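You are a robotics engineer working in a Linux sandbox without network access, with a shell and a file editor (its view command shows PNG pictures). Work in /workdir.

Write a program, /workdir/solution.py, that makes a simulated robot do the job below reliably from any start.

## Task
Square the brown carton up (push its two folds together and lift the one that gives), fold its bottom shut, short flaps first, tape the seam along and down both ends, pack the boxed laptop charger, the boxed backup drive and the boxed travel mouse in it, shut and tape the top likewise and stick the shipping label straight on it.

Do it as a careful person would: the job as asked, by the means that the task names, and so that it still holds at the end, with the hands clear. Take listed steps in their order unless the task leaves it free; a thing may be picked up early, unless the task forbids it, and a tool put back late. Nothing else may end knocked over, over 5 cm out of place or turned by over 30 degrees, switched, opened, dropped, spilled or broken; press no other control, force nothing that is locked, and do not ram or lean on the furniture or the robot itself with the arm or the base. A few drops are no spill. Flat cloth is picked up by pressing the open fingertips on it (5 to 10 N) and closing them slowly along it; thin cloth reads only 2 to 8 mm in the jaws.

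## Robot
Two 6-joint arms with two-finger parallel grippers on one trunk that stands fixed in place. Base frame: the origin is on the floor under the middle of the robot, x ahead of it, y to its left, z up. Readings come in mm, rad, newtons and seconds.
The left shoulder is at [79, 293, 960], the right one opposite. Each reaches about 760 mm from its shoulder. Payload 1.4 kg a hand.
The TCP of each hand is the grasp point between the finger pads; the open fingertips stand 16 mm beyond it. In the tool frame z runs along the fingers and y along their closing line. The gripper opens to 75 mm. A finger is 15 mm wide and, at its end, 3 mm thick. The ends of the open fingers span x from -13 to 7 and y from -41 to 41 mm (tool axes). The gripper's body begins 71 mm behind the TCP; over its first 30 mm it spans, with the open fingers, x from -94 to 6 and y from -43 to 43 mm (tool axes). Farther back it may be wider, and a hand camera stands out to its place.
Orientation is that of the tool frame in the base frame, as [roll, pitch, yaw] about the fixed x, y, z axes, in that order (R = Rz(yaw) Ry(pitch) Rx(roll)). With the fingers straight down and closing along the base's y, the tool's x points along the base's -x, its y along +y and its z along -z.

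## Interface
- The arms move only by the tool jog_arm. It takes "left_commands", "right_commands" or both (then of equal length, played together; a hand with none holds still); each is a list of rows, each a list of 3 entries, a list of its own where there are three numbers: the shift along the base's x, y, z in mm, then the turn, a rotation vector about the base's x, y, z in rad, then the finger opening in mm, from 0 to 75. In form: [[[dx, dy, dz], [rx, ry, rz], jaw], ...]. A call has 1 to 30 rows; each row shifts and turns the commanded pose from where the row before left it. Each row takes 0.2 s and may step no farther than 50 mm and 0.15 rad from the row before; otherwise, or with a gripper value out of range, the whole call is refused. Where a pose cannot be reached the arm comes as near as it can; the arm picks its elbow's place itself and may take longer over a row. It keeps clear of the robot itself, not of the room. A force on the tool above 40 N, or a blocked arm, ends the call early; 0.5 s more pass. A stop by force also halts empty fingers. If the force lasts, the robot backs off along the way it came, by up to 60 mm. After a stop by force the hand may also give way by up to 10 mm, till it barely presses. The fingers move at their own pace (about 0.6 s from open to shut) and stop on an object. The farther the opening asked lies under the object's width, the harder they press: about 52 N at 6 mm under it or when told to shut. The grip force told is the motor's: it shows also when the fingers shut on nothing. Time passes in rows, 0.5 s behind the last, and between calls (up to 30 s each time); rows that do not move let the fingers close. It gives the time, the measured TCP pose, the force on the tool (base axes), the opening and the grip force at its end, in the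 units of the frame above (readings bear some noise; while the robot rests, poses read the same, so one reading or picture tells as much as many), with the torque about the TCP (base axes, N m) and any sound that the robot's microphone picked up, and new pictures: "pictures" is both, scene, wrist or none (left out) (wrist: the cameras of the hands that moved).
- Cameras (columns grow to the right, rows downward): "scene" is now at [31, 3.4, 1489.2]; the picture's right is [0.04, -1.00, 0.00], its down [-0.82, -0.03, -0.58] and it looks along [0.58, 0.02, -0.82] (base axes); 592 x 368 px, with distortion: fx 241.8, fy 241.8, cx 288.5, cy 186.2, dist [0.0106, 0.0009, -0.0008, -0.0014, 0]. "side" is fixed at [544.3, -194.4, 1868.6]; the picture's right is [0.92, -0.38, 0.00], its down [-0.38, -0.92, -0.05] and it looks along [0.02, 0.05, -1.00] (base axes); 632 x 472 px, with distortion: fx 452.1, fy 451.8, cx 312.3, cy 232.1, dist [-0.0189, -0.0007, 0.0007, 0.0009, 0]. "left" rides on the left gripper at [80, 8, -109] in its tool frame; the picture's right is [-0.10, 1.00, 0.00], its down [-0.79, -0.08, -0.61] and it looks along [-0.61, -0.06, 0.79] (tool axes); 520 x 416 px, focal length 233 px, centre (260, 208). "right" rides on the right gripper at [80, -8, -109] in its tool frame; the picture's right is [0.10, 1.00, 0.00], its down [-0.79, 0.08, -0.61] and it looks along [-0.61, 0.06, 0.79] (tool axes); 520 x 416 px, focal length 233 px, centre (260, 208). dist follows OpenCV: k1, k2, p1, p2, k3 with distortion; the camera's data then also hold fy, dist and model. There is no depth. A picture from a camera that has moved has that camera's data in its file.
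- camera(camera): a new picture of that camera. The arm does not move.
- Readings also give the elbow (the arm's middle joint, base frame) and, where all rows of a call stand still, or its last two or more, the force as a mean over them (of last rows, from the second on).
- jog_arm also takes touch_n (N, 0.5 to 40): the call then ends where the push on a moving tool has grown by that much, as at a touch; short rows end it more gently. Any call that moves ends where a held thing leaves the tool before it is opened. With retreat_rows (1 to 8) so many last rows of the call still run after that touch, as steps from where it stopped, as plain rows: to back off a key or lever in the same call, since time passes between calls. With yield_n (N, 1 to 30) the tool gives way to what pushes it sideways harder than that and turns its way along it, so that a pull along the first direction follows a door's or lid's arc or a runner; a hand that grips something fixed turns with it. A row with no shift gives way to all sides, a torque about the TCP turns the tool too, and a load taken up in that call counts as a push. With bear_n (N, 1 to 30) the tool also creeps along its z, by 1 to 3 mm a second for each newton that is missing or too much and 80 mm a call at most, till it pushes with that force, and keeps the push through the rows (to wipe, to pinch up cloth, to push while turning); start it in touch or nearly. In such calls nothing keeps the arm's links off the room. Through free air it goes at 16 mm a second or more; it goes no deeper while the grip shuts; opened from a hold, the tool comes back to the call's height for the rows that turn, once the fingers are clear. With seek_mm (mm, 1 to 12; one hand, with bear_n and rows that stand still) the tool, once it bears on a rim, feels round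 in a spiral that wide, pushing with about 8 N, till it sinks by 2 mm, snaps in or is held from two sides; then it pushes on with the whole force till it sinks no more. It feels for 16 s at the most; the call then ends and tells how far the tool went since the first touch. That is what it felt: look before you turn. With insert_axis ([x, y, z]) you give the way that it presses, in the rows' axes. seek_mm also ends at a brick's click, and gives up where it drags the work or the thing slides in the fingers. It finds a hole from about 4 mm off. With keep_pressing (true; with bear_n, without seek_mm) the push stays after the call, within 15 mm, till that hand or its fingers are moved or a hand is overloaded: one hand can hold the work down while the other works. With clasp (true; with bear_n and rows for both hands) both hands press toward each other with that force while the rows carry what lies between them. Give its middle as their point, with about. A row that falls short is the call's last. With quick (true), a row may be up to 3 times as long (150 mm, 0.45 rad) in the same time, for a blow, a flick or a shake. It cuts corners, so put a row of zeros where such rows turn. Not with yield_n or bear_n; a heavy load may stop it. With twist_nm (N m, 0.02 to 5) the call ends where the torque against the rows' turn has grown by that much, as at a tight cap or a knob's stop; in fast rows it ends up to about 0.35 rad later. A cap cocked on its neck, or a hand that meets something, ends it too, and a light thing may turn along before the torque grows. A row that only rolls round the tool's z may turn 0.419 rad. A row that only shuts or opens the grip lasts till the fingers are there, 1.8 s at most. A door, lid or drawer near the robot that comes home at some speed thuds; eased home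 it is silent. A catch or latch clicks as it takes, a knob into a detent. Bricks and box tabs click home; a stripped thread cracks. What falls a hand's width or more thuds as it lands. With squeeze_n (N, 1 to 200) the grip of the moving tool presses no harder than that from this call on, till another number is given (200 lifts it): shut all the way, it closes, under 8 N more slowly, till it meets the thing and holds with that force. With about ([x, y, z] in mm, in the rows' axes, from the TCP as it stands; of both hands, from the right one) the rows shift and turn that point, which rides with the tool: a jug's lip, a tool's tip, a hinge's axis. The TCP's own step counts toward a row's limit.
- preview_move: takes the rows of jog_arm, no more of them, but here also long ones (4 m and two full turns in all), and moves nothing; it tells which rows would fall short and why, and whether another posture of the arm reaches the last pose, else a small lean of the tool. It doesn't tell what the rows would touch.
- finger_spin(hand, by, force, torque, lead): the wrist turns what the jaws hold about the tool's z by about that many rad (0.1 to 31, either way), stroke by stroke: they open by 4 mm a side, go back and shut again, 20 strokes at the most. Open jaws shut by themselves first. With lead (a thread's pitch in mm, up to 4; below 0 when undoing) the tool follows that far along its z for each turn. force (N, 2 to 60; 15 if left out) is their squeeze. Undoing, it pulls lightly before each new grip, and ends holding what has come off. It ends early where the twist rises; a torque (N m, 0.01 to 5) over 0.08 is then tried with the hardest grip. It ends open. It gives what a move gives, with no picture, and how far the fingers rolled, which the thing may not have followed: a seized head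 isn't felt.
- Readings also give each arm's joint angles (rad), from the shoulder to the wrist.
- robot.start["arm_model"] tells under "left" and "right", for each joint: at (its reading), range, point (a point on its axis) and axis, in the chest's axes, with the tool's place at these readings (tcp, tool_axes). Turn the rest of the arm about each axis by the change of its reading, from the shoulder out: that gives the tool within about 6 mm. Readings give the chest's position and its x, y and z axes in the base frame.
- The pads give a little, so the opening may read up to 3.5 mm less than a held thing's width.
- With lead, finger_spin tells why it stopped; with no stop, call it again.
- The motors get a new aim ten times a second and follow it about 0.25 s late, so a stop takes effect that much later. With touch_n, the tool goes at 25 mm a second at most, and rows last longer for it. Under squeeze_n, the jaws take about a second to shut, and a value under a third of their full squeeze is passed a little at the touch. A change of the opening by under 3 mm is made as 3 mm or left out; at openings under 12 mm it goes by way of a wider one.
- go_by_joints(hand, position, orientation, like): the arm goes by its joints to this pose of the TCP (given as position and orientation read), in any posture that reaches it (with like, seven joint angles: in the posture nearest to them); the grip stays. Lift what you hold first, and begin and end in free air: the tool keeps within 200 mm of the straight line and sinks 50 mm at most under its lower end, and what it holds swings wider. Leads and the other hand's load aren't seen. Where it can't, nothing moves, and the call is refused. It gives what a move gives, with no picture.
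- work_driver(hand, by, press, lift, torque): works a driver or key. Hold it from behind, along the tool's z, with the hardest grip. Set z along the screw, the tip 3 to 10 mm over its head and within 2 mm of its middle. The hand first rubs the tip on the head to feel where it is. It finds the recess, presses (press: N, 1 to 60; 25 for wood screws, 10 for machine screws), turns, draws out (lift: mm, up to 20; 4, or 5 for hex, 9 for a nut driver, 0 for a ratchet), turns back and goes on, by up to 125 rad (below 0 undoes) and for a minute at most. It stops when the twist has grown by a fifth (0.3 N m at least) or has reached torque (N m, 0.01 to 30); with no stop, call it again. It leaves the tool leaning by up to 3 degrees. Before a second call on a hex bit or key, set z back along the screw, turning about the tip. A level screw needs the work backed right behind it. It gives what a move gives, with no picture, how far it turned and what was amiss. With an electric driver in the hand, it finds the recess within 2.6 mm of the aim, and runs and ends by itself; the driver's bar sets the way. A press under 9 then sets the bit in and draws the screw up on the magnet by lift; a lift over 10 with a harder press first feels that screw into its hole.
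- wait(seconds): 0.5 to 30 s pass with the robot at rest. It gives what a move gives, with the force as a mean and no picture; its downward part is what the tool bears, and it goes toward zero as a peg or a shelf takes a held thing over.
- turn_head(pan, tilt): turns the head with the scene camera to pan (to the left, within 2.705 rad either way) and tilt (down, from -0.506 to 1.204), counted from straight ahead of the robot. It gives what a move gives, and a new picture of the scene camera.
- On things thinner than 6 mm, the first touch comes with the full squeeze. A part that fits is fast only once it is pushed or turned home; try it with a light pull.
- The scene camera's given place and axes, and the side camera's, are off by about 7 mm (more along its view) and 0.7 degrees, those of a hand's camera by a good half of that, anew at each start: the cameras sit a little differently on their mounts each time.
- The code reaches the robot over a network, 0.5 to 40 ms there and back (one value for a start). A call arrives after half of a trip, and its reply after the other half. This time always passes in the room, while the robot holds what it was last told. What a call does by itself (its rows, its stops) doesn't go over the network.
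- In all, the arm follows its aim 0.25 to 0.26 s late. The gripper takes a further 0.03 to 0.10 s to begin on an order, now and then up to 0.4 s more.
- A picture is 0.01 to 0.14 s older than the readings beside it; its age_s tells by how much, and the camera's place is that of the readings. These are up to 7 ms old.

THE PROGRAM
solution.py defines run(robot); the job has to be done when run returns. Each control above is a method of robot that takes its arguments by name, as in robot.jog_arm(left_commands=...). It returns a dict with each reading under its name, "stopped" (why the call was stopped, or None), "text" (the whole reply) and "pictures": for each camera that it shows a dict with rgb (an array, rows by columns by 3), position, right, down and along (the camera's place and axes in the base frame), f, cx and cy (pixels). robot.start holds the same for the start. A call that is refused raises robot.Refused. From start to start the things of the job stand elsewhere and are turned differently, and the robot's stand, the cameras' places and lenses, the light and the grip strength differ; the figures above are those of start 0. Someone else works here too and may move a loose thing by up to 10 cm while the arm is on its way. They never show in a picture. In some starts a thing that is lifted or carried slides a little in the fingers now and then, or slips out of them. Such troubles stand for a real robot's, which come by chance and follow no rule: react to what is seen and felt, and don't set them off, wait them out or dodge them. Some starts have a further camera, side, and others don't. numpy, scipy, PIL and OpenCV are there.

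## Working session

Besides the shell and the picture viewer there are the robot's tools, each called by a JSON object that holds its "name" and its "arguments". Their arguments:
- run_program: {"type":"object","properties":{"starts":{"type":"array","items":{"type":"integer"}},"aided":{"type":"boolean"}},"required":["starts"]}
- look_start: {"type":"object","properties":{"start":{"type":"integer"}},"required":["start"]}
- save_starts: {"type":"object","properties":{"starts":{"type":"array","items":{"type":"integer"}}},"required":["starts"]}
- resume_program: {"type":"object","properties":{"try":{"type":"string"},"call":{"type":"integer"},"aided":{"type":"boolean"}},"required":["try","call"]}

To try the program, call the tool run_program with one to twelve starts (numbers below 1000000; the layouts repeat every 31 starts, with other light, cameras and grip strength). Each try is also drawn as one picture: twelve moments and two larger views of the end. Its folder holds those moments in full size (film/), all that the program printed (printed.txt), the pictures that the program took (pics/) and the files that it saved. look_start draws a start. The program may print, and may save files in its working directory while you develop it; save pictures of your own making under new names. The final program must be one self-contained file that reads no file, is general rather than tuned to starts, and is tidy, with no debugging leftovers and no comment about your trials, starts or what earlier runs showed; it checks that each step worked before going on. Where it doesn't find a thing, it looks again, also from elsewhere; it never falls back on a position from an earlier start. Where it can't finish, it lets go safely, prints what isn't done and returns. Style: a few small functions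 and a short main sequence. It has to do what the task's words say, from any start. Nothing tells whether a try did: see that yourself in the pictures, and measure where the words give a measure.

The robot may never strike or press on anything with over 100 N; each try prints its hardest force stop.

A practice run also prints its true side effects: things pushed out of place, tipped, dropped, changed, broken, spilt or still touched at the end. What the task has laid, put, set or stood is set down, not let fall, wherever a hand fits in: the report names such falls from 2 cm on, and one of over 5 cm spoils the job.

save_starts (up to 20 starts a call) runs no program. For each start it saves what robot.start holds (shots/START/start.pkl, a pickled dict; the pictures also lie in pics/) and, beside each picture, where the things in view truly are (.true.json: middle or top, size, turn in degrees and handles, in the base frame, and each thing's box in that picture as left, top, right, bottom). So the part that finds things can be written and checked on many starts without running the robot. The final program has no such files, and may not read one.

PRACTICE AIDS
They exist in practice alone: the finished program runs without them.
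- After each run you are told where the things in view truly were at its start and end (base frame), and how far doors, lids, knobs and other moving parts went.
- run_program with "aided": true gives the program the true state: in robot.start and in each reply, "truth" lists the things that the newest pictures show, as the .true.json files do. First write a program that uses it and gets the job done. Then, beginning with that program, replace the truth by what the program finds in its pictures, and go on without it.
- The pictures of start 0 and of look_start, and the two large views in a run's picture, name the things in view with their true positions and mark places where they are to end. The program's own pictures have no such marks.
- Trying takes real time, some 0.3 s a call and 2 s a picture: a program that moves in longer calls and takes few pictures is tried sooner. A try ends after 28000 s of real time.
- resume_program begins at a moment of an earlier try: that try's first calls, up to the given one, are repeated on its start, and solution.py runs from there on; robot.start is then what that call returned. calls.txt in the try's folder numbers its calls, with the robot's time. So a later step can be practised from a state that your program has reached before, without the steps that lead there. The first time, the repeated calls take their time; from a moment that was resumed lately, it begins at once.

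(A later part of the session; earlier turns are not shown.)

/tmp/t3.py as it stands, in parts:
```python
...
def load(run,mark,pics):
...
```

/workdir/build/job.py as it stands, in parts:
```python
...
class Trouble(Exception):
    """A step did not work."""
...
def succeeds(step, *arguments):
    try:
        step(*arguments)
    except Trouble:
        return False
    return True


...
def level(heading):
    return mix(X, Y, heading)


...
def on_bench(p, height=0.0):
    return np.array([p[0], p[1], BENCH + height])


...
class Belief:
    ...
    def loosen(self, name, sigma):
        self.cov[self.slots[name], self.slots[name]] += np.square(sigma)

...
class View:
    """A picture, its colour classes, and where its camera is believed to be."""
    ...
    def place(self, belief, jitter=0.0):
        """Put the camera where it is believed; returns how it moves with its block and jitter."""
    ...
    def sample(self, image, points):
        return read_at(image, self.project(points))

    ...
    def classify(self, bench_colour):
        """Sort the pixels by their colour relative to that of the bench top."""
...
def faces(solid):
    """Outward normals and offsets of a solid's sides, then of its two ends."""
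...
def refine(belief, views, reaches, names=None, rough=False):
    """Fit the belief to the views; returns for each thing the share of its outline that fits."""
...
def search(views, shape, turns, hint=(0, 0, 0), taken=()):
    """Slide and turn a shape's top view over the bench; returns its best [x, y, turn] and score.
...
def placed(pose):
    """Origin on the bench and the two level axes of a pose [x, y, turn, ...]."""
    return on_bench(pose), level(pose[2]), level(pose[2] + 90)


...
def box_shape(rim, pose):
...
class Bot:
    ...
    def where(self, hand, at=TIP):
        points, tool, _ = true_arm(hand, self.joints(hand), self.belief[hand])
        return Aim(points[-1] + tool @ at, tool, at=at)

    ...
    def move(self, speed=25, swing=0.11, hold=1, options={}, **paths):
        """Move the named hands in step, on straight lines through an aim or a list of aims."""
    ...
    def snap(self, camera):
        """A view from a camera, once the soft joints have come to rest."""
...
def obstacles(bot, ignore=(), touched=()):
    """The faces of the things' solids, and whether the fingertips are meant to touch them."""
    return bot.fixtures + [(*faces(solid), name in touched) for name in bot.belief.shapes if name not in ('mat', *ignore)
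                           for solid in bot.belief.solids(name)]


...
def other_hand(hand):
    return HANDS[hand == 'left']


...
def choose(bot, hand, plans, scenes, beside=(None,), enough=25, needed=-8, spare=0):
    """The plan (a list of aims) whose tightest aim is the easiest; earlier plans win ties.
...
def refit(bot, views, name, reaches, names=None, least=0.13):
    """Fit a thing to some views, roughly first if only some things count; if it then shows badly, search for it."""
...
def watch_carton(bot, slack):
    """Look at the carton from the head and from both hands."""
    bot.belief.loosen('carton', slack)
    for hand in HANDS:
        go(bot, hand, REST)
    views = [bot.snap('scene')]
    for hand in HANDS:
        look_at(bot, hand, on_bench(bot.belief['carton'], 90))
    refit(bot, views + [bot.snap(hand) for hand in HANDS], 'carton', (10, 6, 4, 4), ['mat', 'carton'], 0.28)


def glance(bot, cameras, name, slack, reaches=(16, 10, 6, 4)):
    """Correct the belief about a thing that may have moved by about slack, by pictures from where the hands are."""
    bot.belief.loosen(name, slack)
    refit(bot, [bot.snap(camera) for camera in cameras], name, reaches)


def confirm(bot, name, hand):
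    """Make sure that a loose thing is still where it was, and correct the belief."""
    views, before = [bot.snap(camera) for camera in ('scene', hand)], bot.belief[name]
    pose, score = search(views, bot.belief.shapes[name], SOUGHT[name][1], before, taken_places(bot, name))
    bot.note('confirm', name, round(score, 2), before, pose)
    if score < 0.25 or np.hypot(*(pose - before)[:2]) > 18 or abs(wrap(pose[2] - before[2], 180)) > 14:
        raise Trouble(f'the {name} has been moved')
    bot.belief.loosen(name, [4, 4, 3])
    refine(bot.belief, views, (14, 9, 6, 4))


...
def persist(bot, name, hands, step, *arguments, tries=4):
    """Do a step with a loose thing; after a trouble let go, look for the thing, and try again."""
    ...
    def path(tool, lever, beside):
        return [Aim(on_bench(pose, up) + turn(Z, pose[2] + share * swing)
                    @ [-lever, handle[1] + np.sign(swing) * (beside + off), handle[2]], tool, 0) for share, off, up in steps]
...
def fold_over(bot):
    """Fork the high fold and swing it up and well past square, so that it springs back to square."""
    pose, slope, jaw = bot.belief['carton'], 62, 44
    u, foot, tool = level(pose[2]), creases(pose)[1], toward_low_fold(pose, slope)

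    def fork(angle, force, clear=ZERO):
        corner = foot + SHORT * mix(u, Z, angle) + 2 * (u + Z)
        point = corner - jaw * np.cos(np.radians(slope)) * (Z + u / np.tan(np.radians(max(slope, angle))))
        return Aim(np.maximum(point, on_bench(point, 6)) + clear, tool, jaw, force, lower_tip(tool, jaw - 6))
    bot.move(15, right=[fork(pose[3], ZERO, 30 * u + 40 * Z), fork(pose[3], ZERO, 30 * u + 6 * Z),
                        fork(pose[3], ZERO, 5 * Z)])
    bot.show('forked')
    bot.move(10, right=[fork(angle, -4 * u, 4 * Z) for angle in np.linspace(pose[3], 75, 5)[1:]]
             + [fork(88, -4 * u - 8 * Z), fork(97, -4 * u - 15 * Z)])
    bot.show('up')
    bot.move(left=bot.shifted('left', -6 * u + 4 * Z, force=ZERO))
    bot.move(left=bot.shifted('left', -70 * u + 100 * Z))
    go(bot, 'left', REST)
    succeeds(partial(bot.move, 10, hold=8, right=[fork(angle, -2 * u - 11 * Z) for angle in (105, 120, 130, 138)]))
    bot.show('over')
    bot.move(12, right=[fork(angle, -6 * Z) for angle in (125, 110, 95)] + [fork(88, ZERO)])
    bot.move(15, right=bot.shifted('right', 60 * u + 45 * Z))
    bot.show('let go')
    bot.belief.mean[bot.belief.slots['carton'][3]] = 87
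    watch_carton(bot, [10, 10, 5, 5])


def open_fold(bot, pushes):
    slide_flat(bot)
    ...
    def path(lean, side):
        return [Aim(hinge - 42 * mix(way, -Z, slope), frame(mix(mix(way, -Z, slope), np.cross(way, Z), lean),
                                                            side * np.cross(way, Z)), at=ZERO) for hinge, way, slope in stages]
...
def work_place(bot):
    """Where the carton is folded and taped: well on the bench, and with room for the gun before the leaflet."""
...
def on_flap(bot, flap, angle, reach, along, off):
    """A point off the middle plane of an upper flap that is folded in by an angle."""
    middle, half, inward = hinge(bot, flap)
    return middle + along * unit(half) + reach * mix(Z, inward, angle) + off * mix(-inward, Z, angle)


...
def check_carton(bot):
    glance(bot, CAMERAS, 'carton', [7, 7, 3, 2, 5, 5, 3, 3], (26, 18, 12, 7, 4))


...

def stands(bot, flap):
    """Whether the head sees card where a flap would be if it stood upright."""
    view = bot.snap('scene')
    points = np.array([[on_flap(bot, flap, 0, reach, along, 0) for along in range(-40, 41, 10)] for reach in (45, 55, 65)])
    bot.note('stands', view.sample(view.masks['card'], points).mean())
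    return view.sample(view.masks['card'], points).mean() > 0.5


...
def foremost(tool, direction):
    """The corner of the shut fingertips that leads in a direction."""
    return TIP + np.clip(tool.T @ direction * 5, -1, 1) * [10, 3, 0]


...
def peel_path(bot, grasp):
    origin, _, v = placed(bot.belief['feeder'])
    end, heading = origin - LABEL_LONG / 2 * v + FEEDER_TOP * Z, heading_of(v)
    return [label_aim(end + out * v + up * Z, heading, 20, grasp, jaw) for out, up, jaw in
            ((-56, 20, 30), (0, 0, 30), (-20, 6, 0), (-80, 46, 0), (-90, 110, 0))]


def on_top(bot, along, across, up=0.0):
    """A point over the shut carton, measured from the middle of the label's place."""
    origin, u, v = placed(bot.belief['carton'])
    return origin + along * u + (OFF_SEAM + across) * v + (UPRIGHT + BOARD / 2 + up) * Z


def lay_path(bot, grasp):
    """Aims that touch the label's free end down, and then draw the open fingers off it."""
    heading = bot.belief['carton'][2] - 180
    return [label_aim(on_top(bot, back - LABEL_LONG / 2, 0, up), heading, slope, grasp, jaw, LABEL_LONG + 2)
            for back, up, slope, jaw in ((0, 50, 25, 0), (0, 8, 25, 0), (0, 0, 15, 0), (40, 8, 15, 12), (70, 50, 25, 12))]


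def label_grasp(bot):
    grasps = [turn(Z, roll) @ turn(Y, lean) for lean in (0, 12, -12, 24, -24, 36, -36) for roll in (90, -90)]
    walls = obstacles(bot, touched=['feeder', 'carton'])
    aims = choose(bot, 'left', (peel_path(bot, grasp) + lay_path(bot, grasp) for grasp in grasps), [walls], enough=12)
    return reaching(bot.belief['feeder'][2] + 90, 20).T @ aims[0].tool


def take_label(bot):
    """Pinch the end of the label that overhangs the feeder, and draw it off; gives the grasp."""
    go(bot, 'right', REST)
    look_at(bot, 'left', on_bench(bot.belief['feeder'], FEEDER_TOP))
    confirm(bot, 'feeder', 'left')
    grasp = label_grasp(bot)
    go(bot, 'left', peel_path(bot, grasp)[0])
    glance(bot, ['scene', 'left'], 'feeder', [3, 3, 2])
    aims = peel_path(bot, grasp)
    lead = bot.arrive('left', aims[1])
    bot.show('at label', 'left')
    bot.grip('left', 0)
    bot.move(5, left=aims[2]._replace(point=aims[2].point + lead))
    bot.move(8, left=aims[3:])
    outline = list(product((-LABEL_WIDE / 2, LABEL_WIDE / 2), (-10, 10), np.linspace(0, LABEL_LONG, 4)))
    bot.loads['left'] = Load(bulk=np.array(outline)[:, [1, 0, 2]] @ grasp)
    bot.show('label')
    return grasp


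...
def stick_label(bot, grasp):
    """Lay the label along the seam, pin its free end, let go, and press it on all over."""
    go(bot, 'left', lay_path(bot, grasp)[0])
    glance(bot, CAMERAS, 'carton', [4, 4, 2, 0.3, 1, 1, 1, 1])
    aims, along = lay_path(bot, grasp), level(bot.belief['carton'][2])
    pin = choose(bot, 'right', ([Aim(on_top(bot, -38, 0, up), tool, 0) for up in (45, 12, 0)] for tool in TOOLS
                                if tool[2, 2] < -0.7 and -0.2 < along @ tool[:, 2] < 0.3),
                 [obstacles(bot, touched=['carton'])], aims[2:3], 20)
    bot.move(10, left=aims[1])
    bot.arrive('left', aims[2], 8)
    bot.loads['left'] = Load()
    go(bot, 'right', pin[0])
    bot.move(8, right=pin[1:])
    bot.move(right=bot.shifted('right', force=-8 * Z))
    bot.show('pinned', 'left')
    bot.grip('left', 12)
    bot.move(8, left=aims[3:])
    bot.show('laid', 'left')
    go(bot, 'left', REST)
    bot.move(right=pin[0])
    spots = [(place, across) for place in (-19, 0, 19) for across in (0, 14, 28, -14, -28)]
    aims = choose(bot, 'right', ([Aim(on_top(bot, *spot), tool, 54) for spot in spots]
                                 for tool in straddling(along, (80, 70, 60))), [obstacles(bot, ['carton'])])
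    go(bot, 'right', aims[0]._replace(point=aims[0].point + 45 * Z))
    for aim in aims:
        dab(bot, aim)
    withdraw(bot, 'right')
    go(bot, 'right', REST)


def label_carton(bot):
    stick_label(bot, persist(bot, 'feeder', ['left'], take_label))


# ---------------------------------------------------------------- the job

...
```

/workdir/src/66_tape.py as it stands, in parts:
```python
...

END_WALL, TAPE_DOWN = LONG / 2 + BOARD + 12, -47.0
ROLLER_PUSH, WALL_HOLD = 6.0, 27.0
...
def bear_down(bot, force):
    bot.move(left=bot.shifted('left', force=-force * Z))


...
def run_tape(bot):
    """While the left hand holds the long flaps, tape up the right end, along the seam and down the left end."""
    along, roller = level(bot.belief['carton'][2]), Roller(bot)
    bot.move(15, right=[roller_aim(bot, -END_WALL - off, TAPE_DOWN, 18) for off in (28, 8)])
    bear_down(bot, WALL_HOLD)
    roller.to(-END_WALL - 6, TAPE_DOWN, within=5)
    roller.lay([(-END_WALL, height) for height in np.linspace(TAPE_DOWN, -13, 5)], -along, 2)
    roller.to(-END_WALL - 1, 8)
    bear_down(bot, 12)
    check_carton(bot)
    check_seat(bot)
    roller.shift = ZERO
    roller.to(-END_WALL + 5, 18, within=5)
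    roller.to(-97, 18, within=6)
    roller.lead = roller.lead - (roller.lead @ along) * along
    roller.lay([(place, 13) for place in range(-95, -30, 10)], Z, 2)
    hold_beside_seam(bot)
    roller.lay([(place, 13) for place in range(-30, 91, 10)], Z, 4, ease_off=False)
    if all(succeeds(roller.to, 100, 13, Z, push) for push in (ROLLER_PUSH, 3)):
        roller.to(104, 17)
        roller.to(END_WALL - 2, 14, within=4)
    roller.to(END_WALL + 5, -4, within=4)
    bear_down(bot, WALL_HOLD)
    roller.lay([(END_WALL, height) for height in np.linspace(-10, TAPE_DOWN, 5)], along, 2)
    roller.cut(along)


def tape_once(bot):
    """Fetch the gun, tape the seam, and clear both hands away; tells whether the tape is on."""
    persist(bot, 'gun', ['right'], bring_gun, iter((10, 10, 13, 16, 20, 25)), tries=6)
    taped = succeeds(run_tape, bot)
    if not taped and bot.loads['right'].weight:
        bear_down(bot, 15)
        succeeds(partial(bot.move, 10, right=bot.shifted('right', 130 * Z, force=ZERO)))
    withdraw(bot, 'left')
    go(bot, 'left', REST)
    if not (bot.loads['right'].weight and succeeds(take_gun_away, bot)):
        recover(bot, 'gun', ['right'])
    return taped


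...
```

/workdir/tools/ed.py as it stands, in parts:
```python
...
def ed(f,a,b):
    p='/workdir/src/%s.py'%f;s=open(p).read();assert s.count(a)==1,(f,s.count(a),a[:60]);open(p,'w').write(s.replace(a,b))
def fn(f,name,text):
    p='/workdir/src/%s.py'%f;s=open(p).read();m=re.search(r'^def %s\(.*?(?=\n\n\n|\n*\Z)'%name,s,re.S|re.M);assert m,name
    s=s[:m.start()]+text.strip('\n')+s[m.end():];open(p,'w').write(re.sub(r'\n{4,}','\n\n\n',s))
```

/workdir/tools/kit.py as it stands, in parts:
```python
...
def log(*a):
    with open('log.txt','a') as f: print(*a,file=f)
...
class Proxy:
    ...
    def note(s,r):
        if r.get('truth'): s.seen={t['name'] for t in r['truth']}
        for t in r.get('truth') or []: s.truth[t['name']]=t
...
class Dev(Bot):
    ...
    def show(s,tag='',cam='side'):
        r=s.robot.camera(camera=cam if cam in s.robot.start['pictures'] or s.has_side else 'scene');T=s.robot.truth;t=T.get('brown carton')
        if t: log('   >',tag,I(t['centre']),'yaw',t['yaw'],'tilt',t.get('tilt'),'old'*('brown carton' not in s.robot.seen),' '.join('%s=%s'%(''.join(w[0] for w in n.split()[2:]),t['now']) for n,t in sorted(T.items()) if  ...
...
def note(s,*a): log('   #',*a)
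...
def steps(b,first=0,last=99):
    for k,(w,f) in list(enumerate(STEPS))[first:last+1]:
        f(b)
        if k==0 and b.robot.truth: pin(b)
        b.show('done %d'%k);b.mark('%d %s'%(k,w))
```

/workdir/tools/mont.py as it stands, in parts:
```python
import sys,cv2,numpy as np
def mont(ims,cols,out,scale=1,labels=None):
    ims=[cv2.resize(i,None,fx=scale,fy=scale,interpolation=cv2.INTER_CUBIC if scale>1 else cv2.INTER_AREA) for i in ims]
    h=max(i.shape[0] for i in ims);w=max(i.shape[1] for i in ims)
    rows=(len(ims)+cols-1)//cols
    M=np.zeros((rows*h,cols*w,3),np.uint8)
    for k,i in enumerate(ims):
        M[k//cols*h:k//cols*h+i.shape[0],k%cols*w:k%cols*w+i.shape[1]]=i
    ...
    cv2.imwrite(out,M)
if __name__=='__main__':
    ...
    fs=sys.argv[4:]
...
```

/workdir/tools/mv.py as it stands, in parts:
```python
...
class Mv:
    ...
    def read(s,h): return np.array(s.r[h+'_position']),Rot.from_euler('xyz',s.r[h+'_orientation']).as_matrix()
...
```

View /workdir/v/a.png

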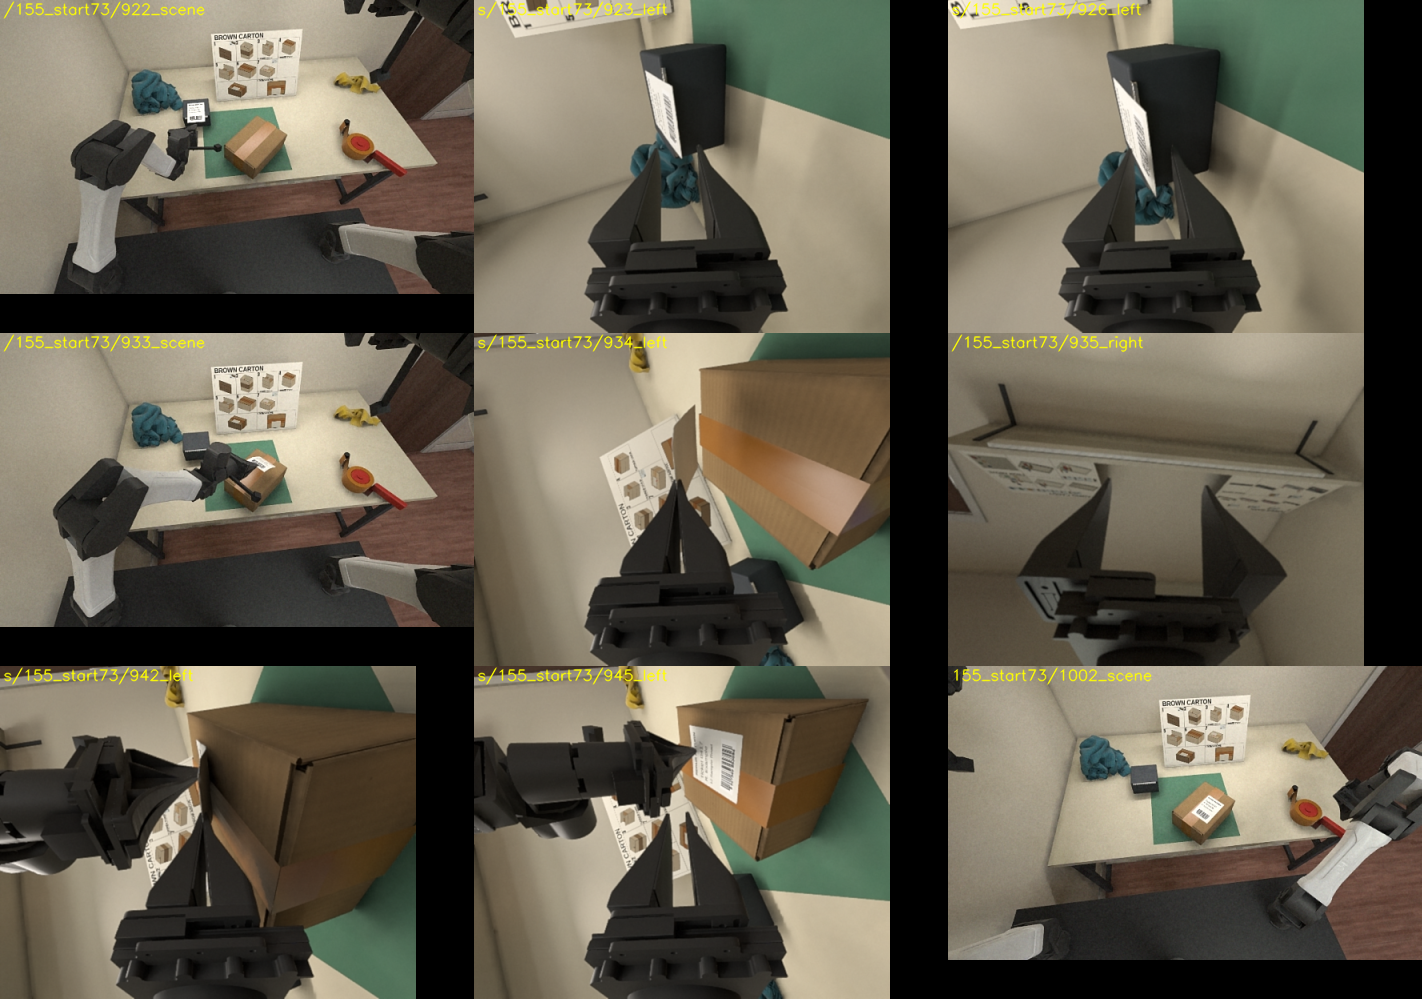

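```bash
cd /workdir; cat /tmp/t3.py | head -30; cat > /tmp/t5.py <<'EOF'
import sys,json; sys.path.insert(0,'/workdir/tools')
from kit import *
from PIL import Image
def view(f,d):
    p=json.load(open(f[:-4]+'.json')); p['rgb']=np.array(Image.open(f).convert('RGB'))
    v=View('scene',p); v.place(d['belief']); v.classify(d['bench_colours']['scene']); return v
for r in sorted(glob.glob('/workdir/runs/1[45]?_start*')):
    t=open(r+'/log.txt').read() if os.path.exists(r+'/log.txt') else ''
    m=re.search(r'MARK 11.*call (\d+) t ([\d.]+)',t); m0=re.search(r'MARK 10.*call (\d+)',t)
    if not m or not m0: continue
    try: d=pickle.load(open(r+'/mark_%.1f.pkl'%float(m[2]),'rb'))[0]
    except Exception as e: continue
    fs=sorted(glob.glob(r+'/pics/*_scene.png'),key=lambda f:int(os.path.basename(f).split('_')[0]))
    B=d['belief']
    o,u,v=placed(B['feeder']); F=np.array([[o+75*Z+a*u+c*v for a in range(-28,29,7)] for c in range(-45,46,9)])
    o,u,v=placed(B['carton']); C=np.array([[o+96*Z+(18+a)*v+c*u for a in range(-28,29,7)] for c in range(-45,46,9)])
    s=''
    for f in fs[-5:]:
        w=view(f,d); s+=' | %.2f %.2f %.2f'%(w.sample(w.masks['white'],F).mean(),w.sample(w.masks['white'],C).mean(),w.sample(w.masks['card'],C).mean())
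    print(os.path.basename(r),s)
EOF
python3 /tmp/t5.py
```

```text
import sys; sys.path.insert(0,'/workdir/tools')
from kit import *
import json
from PIL import Image
def load(run,mark,pics):
    f=sorted(glob.glob('/workdir/runs/%s/mark_*.pkl'%mark),key=lambda f:float(f.split('mark_')[1][:-4]))[-1];d,n,T,pos=pickle.load(open(f,'rb'))
    B=d['belief'];views=[]
    for p in pics:
        c=p.split('_')[1]
        j=json.load(open('/workdir/runs/%s/pics/%s.json'%(run,p)));j['rgb']=np.array(Image.open('/workdir/runs/%s/pics/%s.png'%(run,p)).convert('RGB'))
        if c=='scene': v=View(c,j)
        else:
            eye,axes=camera_pose(j);m=d['mounts'][c];tool=axes@m[1].T;q=inverse(c,eye-tool@m[0],tool)[0];v=View(c,j,q,m)
        v.place(B);v.classify(d['bench_colours'][c]);v.raw=j['rgb'];views.append(v)
    return B,views
def draw(B,views,names,scale=2,box=None):
    out=[]
    for v in views:
        v.place(B);im=cv2.resize(v.raw,None,fx=scale,fy=scale,interpolation=cv2.INTER_CUBIC)
        for name in names:
            for s in B.solids(name):
                for i,k in outline_edges(s,v.eye):
                    P=np.linspace(s.corners[i],s.corners[k],20);P=P[(P-v.eye)@v.axes[:,2]>30]
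                    if len(P)>1: cv2.polylines(im,[(scale*(v.project(P)+.5)-.5).round().astype(np.int32)],False,(0,255,255))
        c=(scale*v.project(on_bench(B[names[0]],20))).astype(int);x0=int(np.clip(c[0]-330,0,im.shape[1]-660));y0=int(np.clip(c[1]-200,0,im.shape[0]-400));out.append(im[y0:y0+400,x0:x0+660])
    Image.fromarray(np.hstack(out)).save('/tmp/o.png')
if __name__=='__main__':
    B,views=load('137_start52','136_start52',['877_scene','880_right','884_right'])
    def flipped(pose):
        origin,u,v=placed(pose);ring=np.array([mix(u,v,a) for a in range(0,360,20)])
140_start52  | 1.00 0.00 0.44 | 1.00 0.00 0.45 | 0.00 0.11 0.39 | 0.00 1.00 0.00 | 0.00 1.00 0.00
146_start57  | 1.00 0.00 0.42 | 1.00 0.00 0.42 | 0.12 0.15 0.08 | 0.12 1.00 0.00 | 0.12 1.00 0.00
146_start58  | 0.95 0.00 0.91 | 0.94 0.00 0.92 | 0.00 0.07 0.08 | 0.00 0.98 0.00 | 0.00 0.98 0.00
146_start59  | 0.97 0.00 0.61 | 0.96 0.00 0.62 | 0.01 0.04 0.06 | 0.01 1.00 0.00 | 0.01 1.00 0.00
146_start61  | 0.98 0.00 0.66 | 0.98 0.00 0.65 | 0.01 0.17 0.09 | 0.02 1.00 0.00 | 0.01 1.00 0.00
146_start82  | 1.00 0.00 0.55 | 1.00 0.00 0.55 | 0.00 0.13 0.05 | 0.00 1.00 0.00 | 0.00 1.00 0.00
148_start63  | 0.98 0.00 0.51 | 0.98 0.00 0.51 | 0.00 0.19 0.08 | 0.00 1.00 0.00 | 0.00 1.00 0.00
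148_start65  | 1.00 0.00 0.67 | 0.99 0.00 0.65 | 0.09 0.17 0.09 | 0.08 1.00 0.00 | 0.08 1.00 0.00
148_start66  | 0.99 0.00 0.80 | 0.98 0.00 0.78 | 0.00 0.13 0.08 | 0.00 1.00 0.00 | 0.00 1.00 0.00
155_start69  | 1.00 0.00 0.64 | 1.00 0.00 0.64 | 0.00 0.17 0.37 | 0.00 1.00 0.00 | 0.00 1.00 0.00
155_start71  | 0.98 0.00 0.64 | 0.98 0.00 0.63 | 0.00 0.13 0.12 | 0.00 0.99 0.00 | 0.00 0.99 0.00
155_start72  | 0.99 0.00 0.69 | 0.99 0.00 0.70 | 0.09 0.12 0.12 | 0.09 1.00 0.00 | 0.09 1.00 0.00
155_start73  | 0.97 0.00 0.43 | 0.97 0.00 0.43 | 0.03 0.15 0.50 | 0.04 1.00 0.00 | 0.04 1.00 0.00
155_start74  | 1.00 0.00 0.68 | 1.00 0.00 0.70 | 0.00 0.11 0.05 | 0.00 1.00 0.00 | 0.00 1.00 0.00
155_start76  | 1.00 0.00 0.38 | 0.89 0.00 0.38 | 0.00 0.00 0.30 | 1.00 0.00 0.34 | 1.00 0.00 0.34
```

```bash
cd /workdir; cp -r src backup/src_w24a; cat > /tmp/e1.py <<'EOF'
import sys; sys.path.insert(0,'tools')
from ed import *
ed('66_tape',"END_WALL, TAPE_DOWN = LONG / 2 + BOARD + 12, -47.0","END_WALL, TAPE_START, TAPE_END = LONG / 2 + BOARD + 12, -47.0, -41.0")
s=open('src/66_tape.py').read()
s=s.replace("-END_WALL - off, TAPE_DOWN","-END_WALL - off, TAPE_START").replace("-END_WALL - 6, TAPE_DOWN","-END_WALL - 6, TAPE_START").replace("np.linspace(TAPE_DOWN, -13, 5)","np.linspace(TAPE_START, -13, 5)").replace("TAPE_DOWN","TAPE_END")
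open('src/66_tape.py','w').write(s)
ed('66_tape',"""    if not taped and bot.loads['right'].weight:
        bear_down(bot, 15)
""","""    if bot.loads['right'].weight and not (taped and bot.heard[-1] == 'snap'):
        bot.note('LIFT', bot.heard)
        bear_down(bot, 15)
""")
ed('66_tape','''"""Fetch the gun, tape the seam, and clear both hands away; tells whether the tape is on."""''',
'''"""Fetch the gun, tape the seam, and clear both hands away; tells whether the tape is on.

    Where tape may still run from the gun to the carton, the carton is held down while the gun is lifted.
    """''')
fn('50_survey','refit','''def refit(bot, views, name, reaches, names=None, good=0.25):
    """Fit a thing to some views, roughly first if only some things count; gives how well it shows.

    If it shows badly, it is searched for.
    """
    pose, before = bot.belief[name], deepcopy(bot.belief)
    if names:
        refine(bot.belief, views, ROUGHLY, [name], rough=True)
    fit = refine(bot.belief, views, reaches, names)[name]
    if fit > good:
        return fit

    def hull(place):
        solids = before.shapes[name](np.r_[place, pose[3:]])
        corners = np.vstack([solid.corners for solid in solids])
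        return [Solid(solids[0].colour, np.vstack([corners, corners * [1, 1, 0] + BENCH * Z]))]
    for view in views:
        view.place(before)
    found = deepcopy(before)
    found.mean[before.slots[name][:3]] = search(views, hull, pose[2] + np.arange(-60, 61, 4))[0]
    found.loosen(name, np.pad([15, 15, 8], (0, len(pose) - 3)))
    bot.note('RELOCATE', round(fit, 2), pose, found[name])
    refine(found, views, ROUGHLY, [name], rough=True)
    fit, bot.belief = max((fit, bot.belief), (good - 0.13, before), (refine(found, views, reaches, names)[name] - 0.1, found),
                          key=lambda option: option[0] - (option[1] is found and option[0] < 0.2))
    return fit
''')
EOF
python3 /tmp/e1.py; grep -n "TAPE_" src/*.py; cat tools/ed.py
```

```text
src/66_tape.py:5:END_WALL, TAPE_START, TAPE_END = LONG / 2 + BOARD + 12, -47.0, -41.0
src/66_tape.py:105:            self.bot.move(6, right=self.aim(END_WALL, TAPE_END, tilt, -ROLLER_PUSH * out))
src/66_tape.py:107:                self.bot.move(10, right=[self.aim(END_WALL + off, TAPE_END, tilt, ZERO) for off, tilt in ((8, tilt), (30, -57))])
src/66_tape.py:117:               ((0, 0, -57), (0, TAPE_END, -57), (0, TAPE_END, -35), (30, TAPE_END, -57))]
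src/66_tape.py:178:    bot.move(15, right=[roller_aim(bot, -END_WALL - off, TAPE_START, 18) for off in (28, 8)])
src/66_tape.py:180:    roller.to(-END_WALL - 6, TAPE_START, within=5)
src/66_tape.py:181:    roller.lay([(-END_WALL, height) for height in np.linspace(TAPE_START, -13, 5)], -along, 2)
src/66_tape.py:198:    roller.lay([(END_WALL, height) for height in np.linspace(-10, TAPE_END, 5)], along, 2)
"ed('45_plan', old, new): exact replacement;  fn('45_plan', name, text): replace a top-level function"
import re
def ed(f,a,b):
    p='/workdir/src/%s.py'%f;s=open(p).read();assert s.count(a)==1,(f,s.count(a),a[:60]);open(p,'w').write(s.replace(a,b))
def fn(f,name,text):
    p='/workdir/src/%s.py'%f;s=open(p).read();m=re.search(r'^def %s\(.*?(?=\n\n\n|\n*\Z)'%name,s,re.S|re.M);assert m,name
    s=s[:m.start()]+text.strip('\n')+s[m.end():];open(p,'w').write(re.sub(r'\n{4,}','\n\n\n',s))
```

```bash
cd /workdir; cat > /tmp/e2.py <<'EOF'
import sys; sys.path.insert(0,'tools')
from ed import *
ed('50_survey',"""    fit, bot.belief = max((fit, bot.belief), (good - 0.13, before), (refine(found, views, reaches, names)[name] - 0.1, found),
                          key=lambda option: option[0] - (option[1] is found and option[0] < 0.2))
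    return fit
""","""    better = refine(found, views, reaches, names)[name]
    if better > max(fit + 0.1, 0.3):
        bot.belief = found
        return better
    if fit < good - 0.13:
        bot.belief = before
    return fit
""")
ed('50_survey',"""    refit(bot, views + [bot.snap(hand) for hand in HANDS], 'carton', (10, 6, 4, 4), ['mat', 'carton'], 0.28)
""","""    if refit(bot, views + [bot.snap(hand) for hand in HANDS], 'carton', (10, 6, 4, 4), ['mat', 'carton'], 0.42) < 0.15:
        raise Trouble('the carton does not show in the shape that it should have')
""")
ed('50_survey',"reaches=(16, 10, 6, 4)):","reaches=(16, 10, 6, 4), good=0.25):")
ed('50_survey',"for camera in cameras], name, reaches)","for camera in cameras], name, reaches, good=good)")
ed('50_survey','''def confirm(bot''','''def head_sees(bot, colour, points):
    """Whether the head's camera sees a colour at most of a grid of points."""
    view = bot.snap('scene')
    bot.note('sees', colour, view.sample(view.masks[colour], np.array(points)).mean())
    return view.sample(view.masks[colour], np.array(points)).mean() > 0.5


def confirm(bot''')
fn('64_flaps','stands','''def stands(bot, flap):
    return head_sees(bot, 'card', [[on_flap(bot, flap, 0, reach, along, 0) for along in range(-40, 41, 10)]
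                                   for reach in (45, 55, 65)])
''')
ed('62_square',"""    watch_carton(bot, [10, 10, 5, 5])
""","""    watch_carton(bot, [10, 10, 5, 5])
    if not 60 < bot.belief['carton'][3] < 120:
        raise Trouble('the carton does not stay square')
""")
ed('72_label',"glance(bot, ['scene', 'left'], 'feeder', [3, 3, 2])","glance(bot, ['scene', 'left'], 'feeder', [3, 3, 2], good=0.1)")
ed('72_label',"""    bot.show('at label', 'left')
""","""    bot.show('at label', 'left')
    if np.linalg.norm(bot.where('left', aims[1].at).point - aims[1].point) > 10:
        raise Trouble('the fingers do not come to the label')
""")
ed('72_label',"""    bot.show('label')
    return grasp
""","""    go(bot, 'left', lay_path(bot, grasp)[0])
    origin, u, v = placed(bot.belief['feeder'])
    if label_shows(bot, origin + FEEDER_TOP * Z, v, u):
        raise Trouble('the label is still on its feeder')
    return grasp
""")
ed('72_label','''def take_label(bot):
    """Pinch the end of the label that overhangs the feeder, and draw it off; gives the grasp."""''','''def label_shows(bot, middle, along, across):
    return head_sees(bot, 'white', [[middle + a * along + b * across for a in range(-45, 46, 9)] for b in range(-28, 29, 7)])


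def take_label(bot):
    """Pinch the end of the label that overhangs the feeder, and bring it over the carton; gives the grasp."""''')
ed('72_label',"""    go(bot, 'left', lay_path(bot, grasp)[0])
    glance(bot, CAMERAS""","""    glance(bot, CAMERAS""")
ed('72_label',"""    stick_label(bot, persist(bot, 'feeder', ['left'], take_label))
""","""    stick_label(bot, persist(bot, 'feeder', ['left'], take_label))
    if not label_shows(bot, on_top(bot, 0, 0), *placed(bot.belief['carton'])[1:]):
        raise Trouble('the label is not in its place')
""")
EOF
python3 /tmp/e2.py; tools/sol <<'EOF'
watch_carton(b,[8, 8, 4, 1, 1, 1, 1, 1])
steps(b,11)
EOF
```

```text
(no output)
```

{"name": "resume_program", "arguments": {"try": "155_start76", "call": 810, "aided": true}}

```text
start 76: the program ran to its end; ended at 1396 s after 60 calls; force stops 0; side effects: none; picture: runs/160_start76/film.png
truly, at the start (base frame, mm): brown carton middle [484.0, -190.0, 742.0], turned -74.0 degrees; boxed laptop charger middle [393.0, 28.0, 757.0], turned 89.0 degrees; brown carton inside top [446.0, -200.0, 818.0], turned -74.0 degrees; boxed backup drive middle [477.0, 105.0, 752.0], turned -92.0 degrees; boxed travel mouse middle [433.0, 233.0, 758.0], turned -145.0 degrees; shipping label middle [626.0, 91.0, 815.0], turned -52.0 degrees; brown carton left bottom flap middle [399.0, -182.0, 748.0], turned to 0.0 degrees (shut 90.0, open 0.0); brown carton front bottom flap middle [404.0, -212.0, 742.0], turned to 0.0 degrees (shut 90.0, open 0.0); brown carton left wall middle [476.0, -161.0, 748.0], turned to 2.0 degrees (shut 90.0, open 0.0); brown carton back bottom flap middle [444.0, -357.0, 751.0], turned to 0.0 degrees (shut 90.0, open 0.0); brown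 carton left top flap middle [553.0, -139.0, 748.0], turned to 0.0 degrees (shut 90.0, open 0.0); brown carton front top flap middle [565.0, -167.0, 742.0], turned to 0.0 degrees (shut 90.0, open 0.0); brown carton back wall middle [525.0, -334.0, 751.0], turned to 178.0 degrees (shut 90.0, open 0.0); brown carton back top flap middle [606.0, -311.0, 751.0], turned to 0.0 degrees (shut 90.0, open 0.0); label feeder middle [647.0, 107.0, 777.0], turned -52.0 degrees
truly, at the end (base frame, mm): brown carton middle [586.0, 1.0, 787.0], turned -47.0 degrees; shipping label middle [626.0, 91.0, 815.0], turned -52.0 degrees; brown carton left top flap middle [483.0, -1.0, 829.0], turned to 89.9 degrees (shut 90.0, open 0.0); label feeder middle [647.0, 107.0, 777.0], turned -52.0 degrees; brown carton front top flap middle [558.0, -25.0, 833.0], turned to 90.3 degrees (shut 90.0, open 0.0); brown carton left wall middle [456.0, 26.0, 787.0], turned to 89.9 degrees (shut 90.0, open 0.0); brown carton back top flap middle [501.0, -78.0, 833.0], turned to 90.2 degrees (shut 90.0, open 0.0); brown carton right top flap middle [577.0, -102.0, 829.0], turned to 89.9 degrees (shut 90.0, open 0.0); brown carton back wall middle [474.0, -104.0, 787.0], turned to 90.1 degrees (shut 90.0, open 0.0); teal staff t-shirt middle [842.0, 282.0, 784.0], its own corners (two of the hem, then the upper outer ends) [[748.0, 274.0, 743.0], [852.0, 301.0, 742.0], [761.0, 153.0, 752.0], [773.0, 342.0, 741.0]], the middle of its top edge [952.0, 250.0, 745.0], 12% lying open; brown carton right wall middle [603.0, -130.0, 787.0], turned to 89.9 degrees (shut 90.0, open 0.0)
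truly, parts that move: brown carton left bottom flap turns from 90 (shut) to 0 (open) degrees: 0 at the start, 0 to 0 on the way, 0 at the end; brown carton front bottom flap turns from 90 (shut) to 0 (open) degrees: 0 at the start, 0 to 0 on the way, 0 at the end; brown carton left wall turns from 90 (shut) to 0 (open) degrees: 2 at the start, 2 to 89.9 on the way, 89.9 at the end; brown carton back bottom flap turns from 90 (shut) to 0 (open) degrees: 0 at the start, 0 to 0 on the way, 0 at the end; brown carton left top flap turns from 90 (shut) to 0 (open) degrees: 0 at the start, 0 to 90 on the way, 89.9 at the end; brown carton front top flap turns from 90 (shut) to 0 (open) degrees: 0 at the start, 0 to 90.3 on the way, 90.3 at the end; brown carton back wall turns from 90 (shut) to 0 (open) degrees: 178 at the start, 90.1 to 178 on the way, 90.1 at the end; brown carton back top flap turns from 90 (shut) to 0 (open) degrees: 0 at the start, 0 to 90.3 on the way, 90.2 at the end
```

```bash
cd /workdir; cut -c1-200 runs/160_start76/log.txt | head -50; P=runs/160_start76/pics; python3 tools/mont.py v/a.png 3 0.8 $(ls $P/*.png | sort -V | head -6)
```

```text
   ? left joints allow a turn about the tool's z of: [1.92, -1.92]
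go:957 1306 l [ 443  303 1337] e [ 3  3 -1] [1 1 0] F [-1  0 -1] g75 
   ? right joints allow a turn about the tool's z of: [1.92, -1.92]
go:957 1310 r [ 439 -303 1330] e [-1 -3 -8] [-1  1  0] F [ 0  0 -2] g75 
   # ease left 25 (-72, 55, 0)
go:957 1314 l [ 413   14 1052] e [2 3 3] [ 0 -1  1] F [ 0 -1  0] g75 
   # ease right 25 (49, 55, 0)
go:957 1318 r [ 363 -235 1051] e [ 2 -4  2] [ 0 -1 -1] F [ 0 -1  1] g75 
   # fit watch_carton carton 0.30 [ 453.4 -123.8  133.3    0.3   82.7   81.8   91.2   89.6] ERR along 1.1 across -103.9 yaw 0.0
   # RELOCATE 0.3 [ 453.9 -123.5  133.6    0.1   83.1   82.7   90.8   89.8] [530.  -55.  129.6   0.1  83.1  82.7  90.8  89.8]
   # fit watch_carton carton 0.60 [527.2 -54.5 132.8   0.4  82.8  81.   90.   89.1] ERR along 1.1 across -103.9 yaw 0.0
go:957 1323 r [ 437 -302 1335] e [-2 -2 -3] [-1  1  0] F [-1  1 -2] g75 
   # ease left 25 (-46, 55, 0)
go:957 1325 l [ 524  195 1035] e [-2  6  1] [0 0 1] F [ 1 -1  1] g75 
   # confirm feeder 0.79 [624.4  88.2 -52. ] [625.  90. -48.]
   # fit confirm feeder 0.59 [625.   87.9 -51.8] 
   # ease left -10 (13, 18, 82)
   # RETRY feeder the left hand finds no room
succeeds:35 1328 l [ 525  200 1037] e [2 5 2] [0 0 1] F [0 0 0] g75 
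succeeds:35 1330 l [ 503  223 1096] e [1 5 1] [ 0 -1  1] F [-2  0 -2] g75 
go:957 1334 l [ 441  300 1337] e [ 1  0 -1] [ 0  1 -1] F [2 0 2] g75 
   # ease left 25 (-45, 55, 0)
go:957 1339 l [528 190 963] e [2 0 5] [ 0 -1  1] F [ 0 -1  1] g75 
go:957 1343 l [ 443  298 1332] e [ 4 -2 -6] [ 1  1 -1] F [ 0 -1 -1] g75 
   # pin feeder 0.59 0.66 [625.1  86.9 -52. ] 0
go:957 1345 r [ 438 -302 1335] e [-2 -2 -3] [-1  1  0] F [-1  0  0] g75 
   # ease left 25 (-46, 55, 0)
go:957 1348 l [ 528  191 1036] e [1 3 2] [0 0 1] F [-2  0 -1] g75 
   # confirm feeder 0.74 [625.1  86.9 -52. ] [620.  90. -54.]
   # fit confirm feeder 0.47 [624.6  87.6 -52.2] 
   # ease left -9 (0, 16, -102)
   # RETRY feeder the left hand finds no room
succeeds:35 1351 l [ 528  191 1036] e [-1  1  0] [0 0 0] F [-1  0  0] g75 
succeeds:35 1353 l [ 508  214 1097] e [2 1 1] [0 0 1] F [-2  0 -2] g75 
go:957 1356 l [ 441  299 1333] e [ 1 -1 -5] [ 1  1 -1] F [ 0 -1  1] g75 
   # ease left 25 (-45, 55, 0)
go:957 1362 l [526 195 960] e [0 5 1] [ 0 -1  1] F [0 0 2] g75 
go:957 1366 l [ 440  298 1333] e [ 0 -1 -5] [ 1  1 -1] F [1 0 0] g75 
   # pin feeder 0.57 0.65 [624.8  87.4 -51.7] 0
go:957 1368 r [ 438 -302 1335] e [-2 -2 -3] [-1  1  0] F [0 0 0] g75 
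   # ease left 25 (-46, 55, 0)
go:957 1371 l [ 526  192 1036] e [-1  4  2] [0 0 1] F [-2  0  0] g75 
   # confirm feeder 0.79 [624.8  87.4 -51.7] [620.  90. -48.]
   # fit confirm feeder 0.54 [624.6  87.9 -52.2] 
   # ease left -10 (0, 16, -102)
   # RETRY feeder the left hand finds no room
succeeds:35 1374 l [ 524  193 1033] e [-2  2 -3] [0 1 0] F [2 0 1] g75 
succeeds:35 1376 l [ 506  214 1097] e [3 1 1] [ 0 -1  1] F [ 0 -1  0] g75 
go:957 1379 l [ 440  297 1334] e [ 0 -3 -4] [ 1  1 -1] F [0 0 0] g75 
   # ease left 25 (-45, 55, 0)
```

View /workdir/v/a.png

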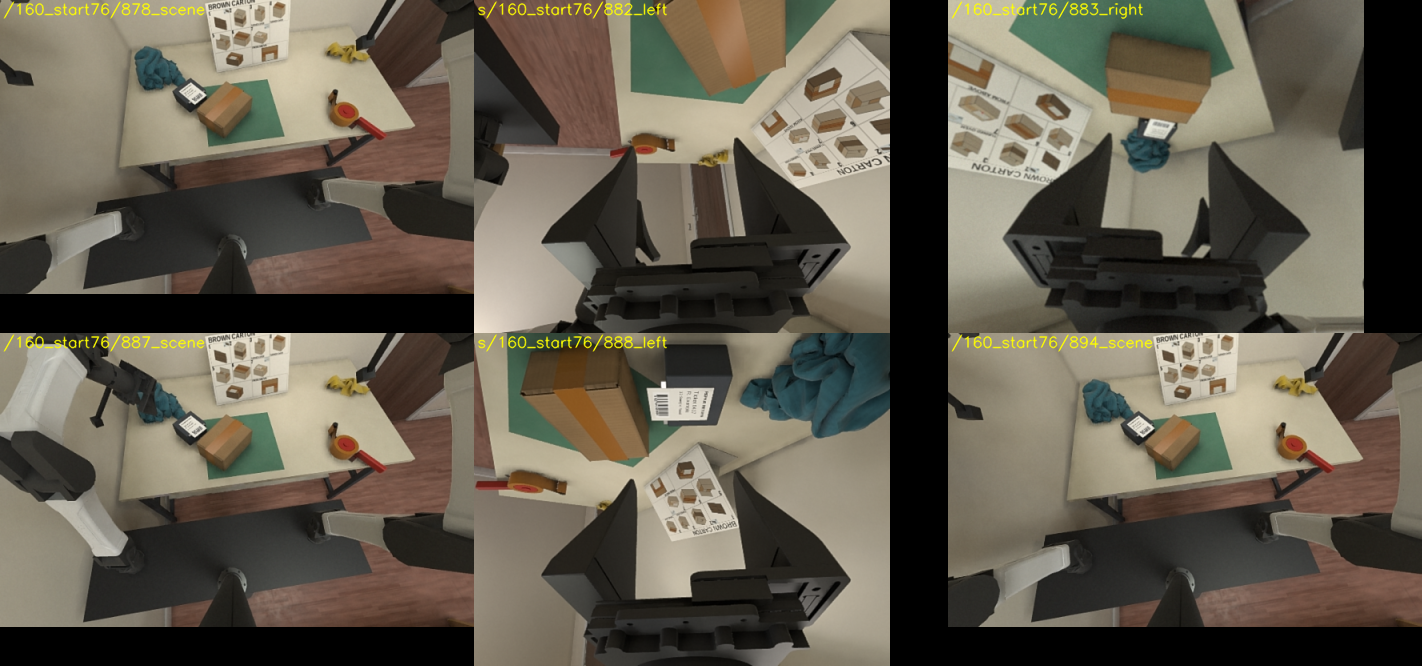

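```bash
cd /workdir; cat > /tmp/e3.py <<'EOF'
import sys; sys.path.insert(0,'tools')
from ed import *
ed('72_label','''def label_carton(bot):
''','''def shove_back(bot):
    """Push the shut carton toward its place by the middle of a wall."""
    pose = bot.belief['carton']
    miss = on_bench(work_place(bot)) - on_bench(pose)
    side = max(range(4), key=lambda side: miss @ level(pose[2] + 90 * side))
    inward = level(pose[2] + 90 * side)
    wall, distance = on_bench(pose, 70) - ((LONG, SHORT)[side % 2] / 2 + BOARD) * inward, min(miss @ inward, 70)
    steps = ((0, 22, 60), (0, 22, 0), (0, 0, 0), (distance, 0, 0), (distance, 22, 60))
    scenes = [obstacles(bot, ['carton']) + [(*faces(solid), True) for solid in box_shape(UPRIGHT, pose + np.pad(
        ahead * inward[:2], (0, 6)))] for ahead, _, _ in steps]
    hand = HANDS[inward[1] > 0]
    aims = choose(bot, hand, ([Aim(wall + (ahead - off) * inward + up * Z, tool, 0, at=foremost(tool, inward))
                               for ahead, off, up in steps] for tool in TOOLS), scenes, enough=10)
    go(bot, other_hand(hand), REST)
    go(bot, hand, aims[0])
    bot.move(8, **{hand: aims[1:]})
    bot.belief.mean[bot.belief.slots['carton'][:2]] += distance * inward[:2]
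    watch_carton(bot, [12, 12, 10, 1, 1, 1, 1, 1])


def label_carton(bot):
    for _ in range(3):
        if succeeds(label_grasp, bot, 0) or np.hypot(*(bot.belief['carton'][:3] - work_place(bot))[:2]) < 30:
            break
        shove_back(bot)
''')
ed('72_label',"def label_grasp(bot):","def label_grasp(bot, needed=-8):")
ed('72_label',"""    aims = choose(bot, 'left', (peel_path(bot, grasp) + lay_path(bot, grasp) for grasp in grasps), [walls], enough=12)
""","""    plans = (peel_path(bot, grasp) + lay_path(bot, grasp) for grasp in grasps)
    aims = choose(bot, 'left', plans, [walls], enough=12, needed=needed)
""")
EOF
python3 /tmp/e3.py; tools/sol <<'EOF'
watch_carton(b,[8, 8, 4, 1, 1, 1, 1, 1])
steps(b,11)
EOF
```

```text
(no output)
```

{"name": "resume_program", "arguments": {"try": "155_start76", "call": 810, "aided": true}}

```text
start 76: the program ran to its end; ended at 1320 s after 10 calls; force stops 0; side effects: none; picture: runs/161_start76/film.png
truly, at the start (base frame, mm): brown carton middle [484.0, -190.0, 742.0], turned -74.0 degrees; boxed laptop charger middle [393.0, 28.0, 757.0], turned 89.0 degrees; brown carton inside top [446.0, -200.0, 818.0], turned -74.0 degrees; boxed backup drive middle [477.0, 105.0, 752.0], turned -92.0 degrees; boxed travel mouse middle [433.0, 233.0, 758.0], turned -145.0 degrees; shipping label middle [626.0, 91.0, 815.0], turned -52.0 degrees; brown carton left bottom flap middle [399.0, -182.0, 748.0], turned to 0.0 degrees (shut 90.0, open 0.0); brown carton front bottom flap middle [404.0, -212.0, 742.0], turned to 0.0 degrees (shut 90.0, open 0.0); brown carton left wall middle [476.0, -161.0, 748.0], turned to 2.0 degrees (shut 90.0, open 0.0); brown carton back bottom flap middle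 [444.0, -357.0, 751.0], turned to 0.0 degrees (shut 90.0, open 0.0); brown carton left top flap middle [553.0, -139.0, 748.0], turned to 0.0 degrees (shut 90.0, open 0.0); brown carton front top flap middle [565.0, -167.0, 742.0], turned to 0.0 degrees (shut 90.0, open 0.0); brown carton back wall middle [525.0, -334.0, 751.0], turned to 178.0 degrees (shut 90.0, open 0.0); brown carton back top flap middle [606.0, -311.0, 751.0], turned to 0.0 degrees (shut 90.0, open 0.0); label feeder middle [647.0, 107.0, 777.0], turned -52.0 degrees
truly, at the end (base frame, mm): brown carton middle [586.0, 1.0, 787.0], turned -47.0 degrees; shipping label middle [626.0, 91.0, 815.0], turned -52.0 degrees; brown carton left top flap middle [483.0, -1.0, 829.0], turned to 89.9 degrees (shut 90.0, open 0.0); brown carton back top flap middle [501.0, -78.0, 833.0], turned to 90.2 degrees (shut 90.0, open 0.0); brown carton front top flap middle [558.0, -25.0, 833.0], turned to 90.3 degrees (shut 90.0, open 0.0); brown carton left wall middle [456.0, 26.0, 787.0], turned to 89.9 degrees (shut 90.0, open 0.0); brown carton back wall middle [474.0, -104.0, 787.0], turned to 90.1 degrees (shut 90.0, open 0.0); brown carton right top flap middle [577.0, -102.0, 829.0], turned to 89.9 degrees (shut 90.0, open 0.0); brown carton right wall middle [603.0, -130.0, 787.0], turned to 89.9 degrees (shut 90.0, open 0.0); label feeder middle [647.0, 107.0, 777.0], turned -52.0 degrees
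truly, parts that move: brown carton left bottom flap turns from 90 (shut) to 0 (open) degrees: 0 at the start, 0 to 0 on the way, 0 at the end; brown carton front bottom flap turns from 90 (shut) to 0 (open) degrees: 0 at the start, 0 to 0 on the way, 0 at the end; brown carton left wall turns from 90 (shut) to 0 (open) degrees: 2 at the start, 2 to 89.9 on the way, 89.9 at the end; brown carton back bottom flap turns from 90 (shut) to 0 (open) degrees: 0 at the start, 0 to 0 on the way, 0 at the end; brown carton left top flap turns from 90 (shut) to 0 (open) degrees: 0 at the start, 0 to 89.9 on the way, 89.9 at the end; brown carton front top flap turns from 90 (shut) to 0 (open) degrees: 0 at the start, 0 to 90.3 on the way, 90.3 at the end; brown carton back wall turns from 90 (shut) to 0 (open) degrees: 178 at the start, 90.1 to 178 on the way, 90.1 at the end; brown carton back top flap turns from 90 (shut) to 0 (open) degrees: 0 at the start, 0 to 90.2 on the way, 90.2 at the end
```

```bash
cd /workdir; grep -vE "^(dab|go:)" runs/161_start76/log.txt | sed -E 's/ +/ /g' | cut -c1-170 | head -60
```

```text
 ? left joints allow a turn about the tool's z of: [1.92, -1.92]
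 ? right joints allow a turn about the tool's z of: [1.92, -1.92]
 # ease left 25 (-72, 55, 0)
 # ease right 25 (49, 55, 0)
 # fit watch_carton carton 0.28 [ 453.2 -123. 132.7 0.1 82.9 81.7 91.2 89.9] ERR along 0.5 across -103.6 yaw -0.6
 # RELOCATE 0.28 [ 453.9 -123.5 133.6 0.1 83.1 82.7 90.8 89.8] [525. -50. 129.6 0.1 83.1 82.7 90.8 89.8]
 # fit watch_carton carton 0.60 [527.5 -54.3 132.6 0.6 83.5 80.8 90.4 89.2] ERR along 0.5 across -103.6 yaw -0.6
 # ease left -9 (0, 16, -102)
FAILED TypeError('tuple indices must be integers or slices, not numpy.bool') [('steps', 147), ('label_carton', 2458), ('shove_back', 2444)]
 > [586 1 787] yaw -47.0 tilt 90 btf=90.2 ftf=90.3 ltf=89.9 lw=89.9 rtf=89.9 
```

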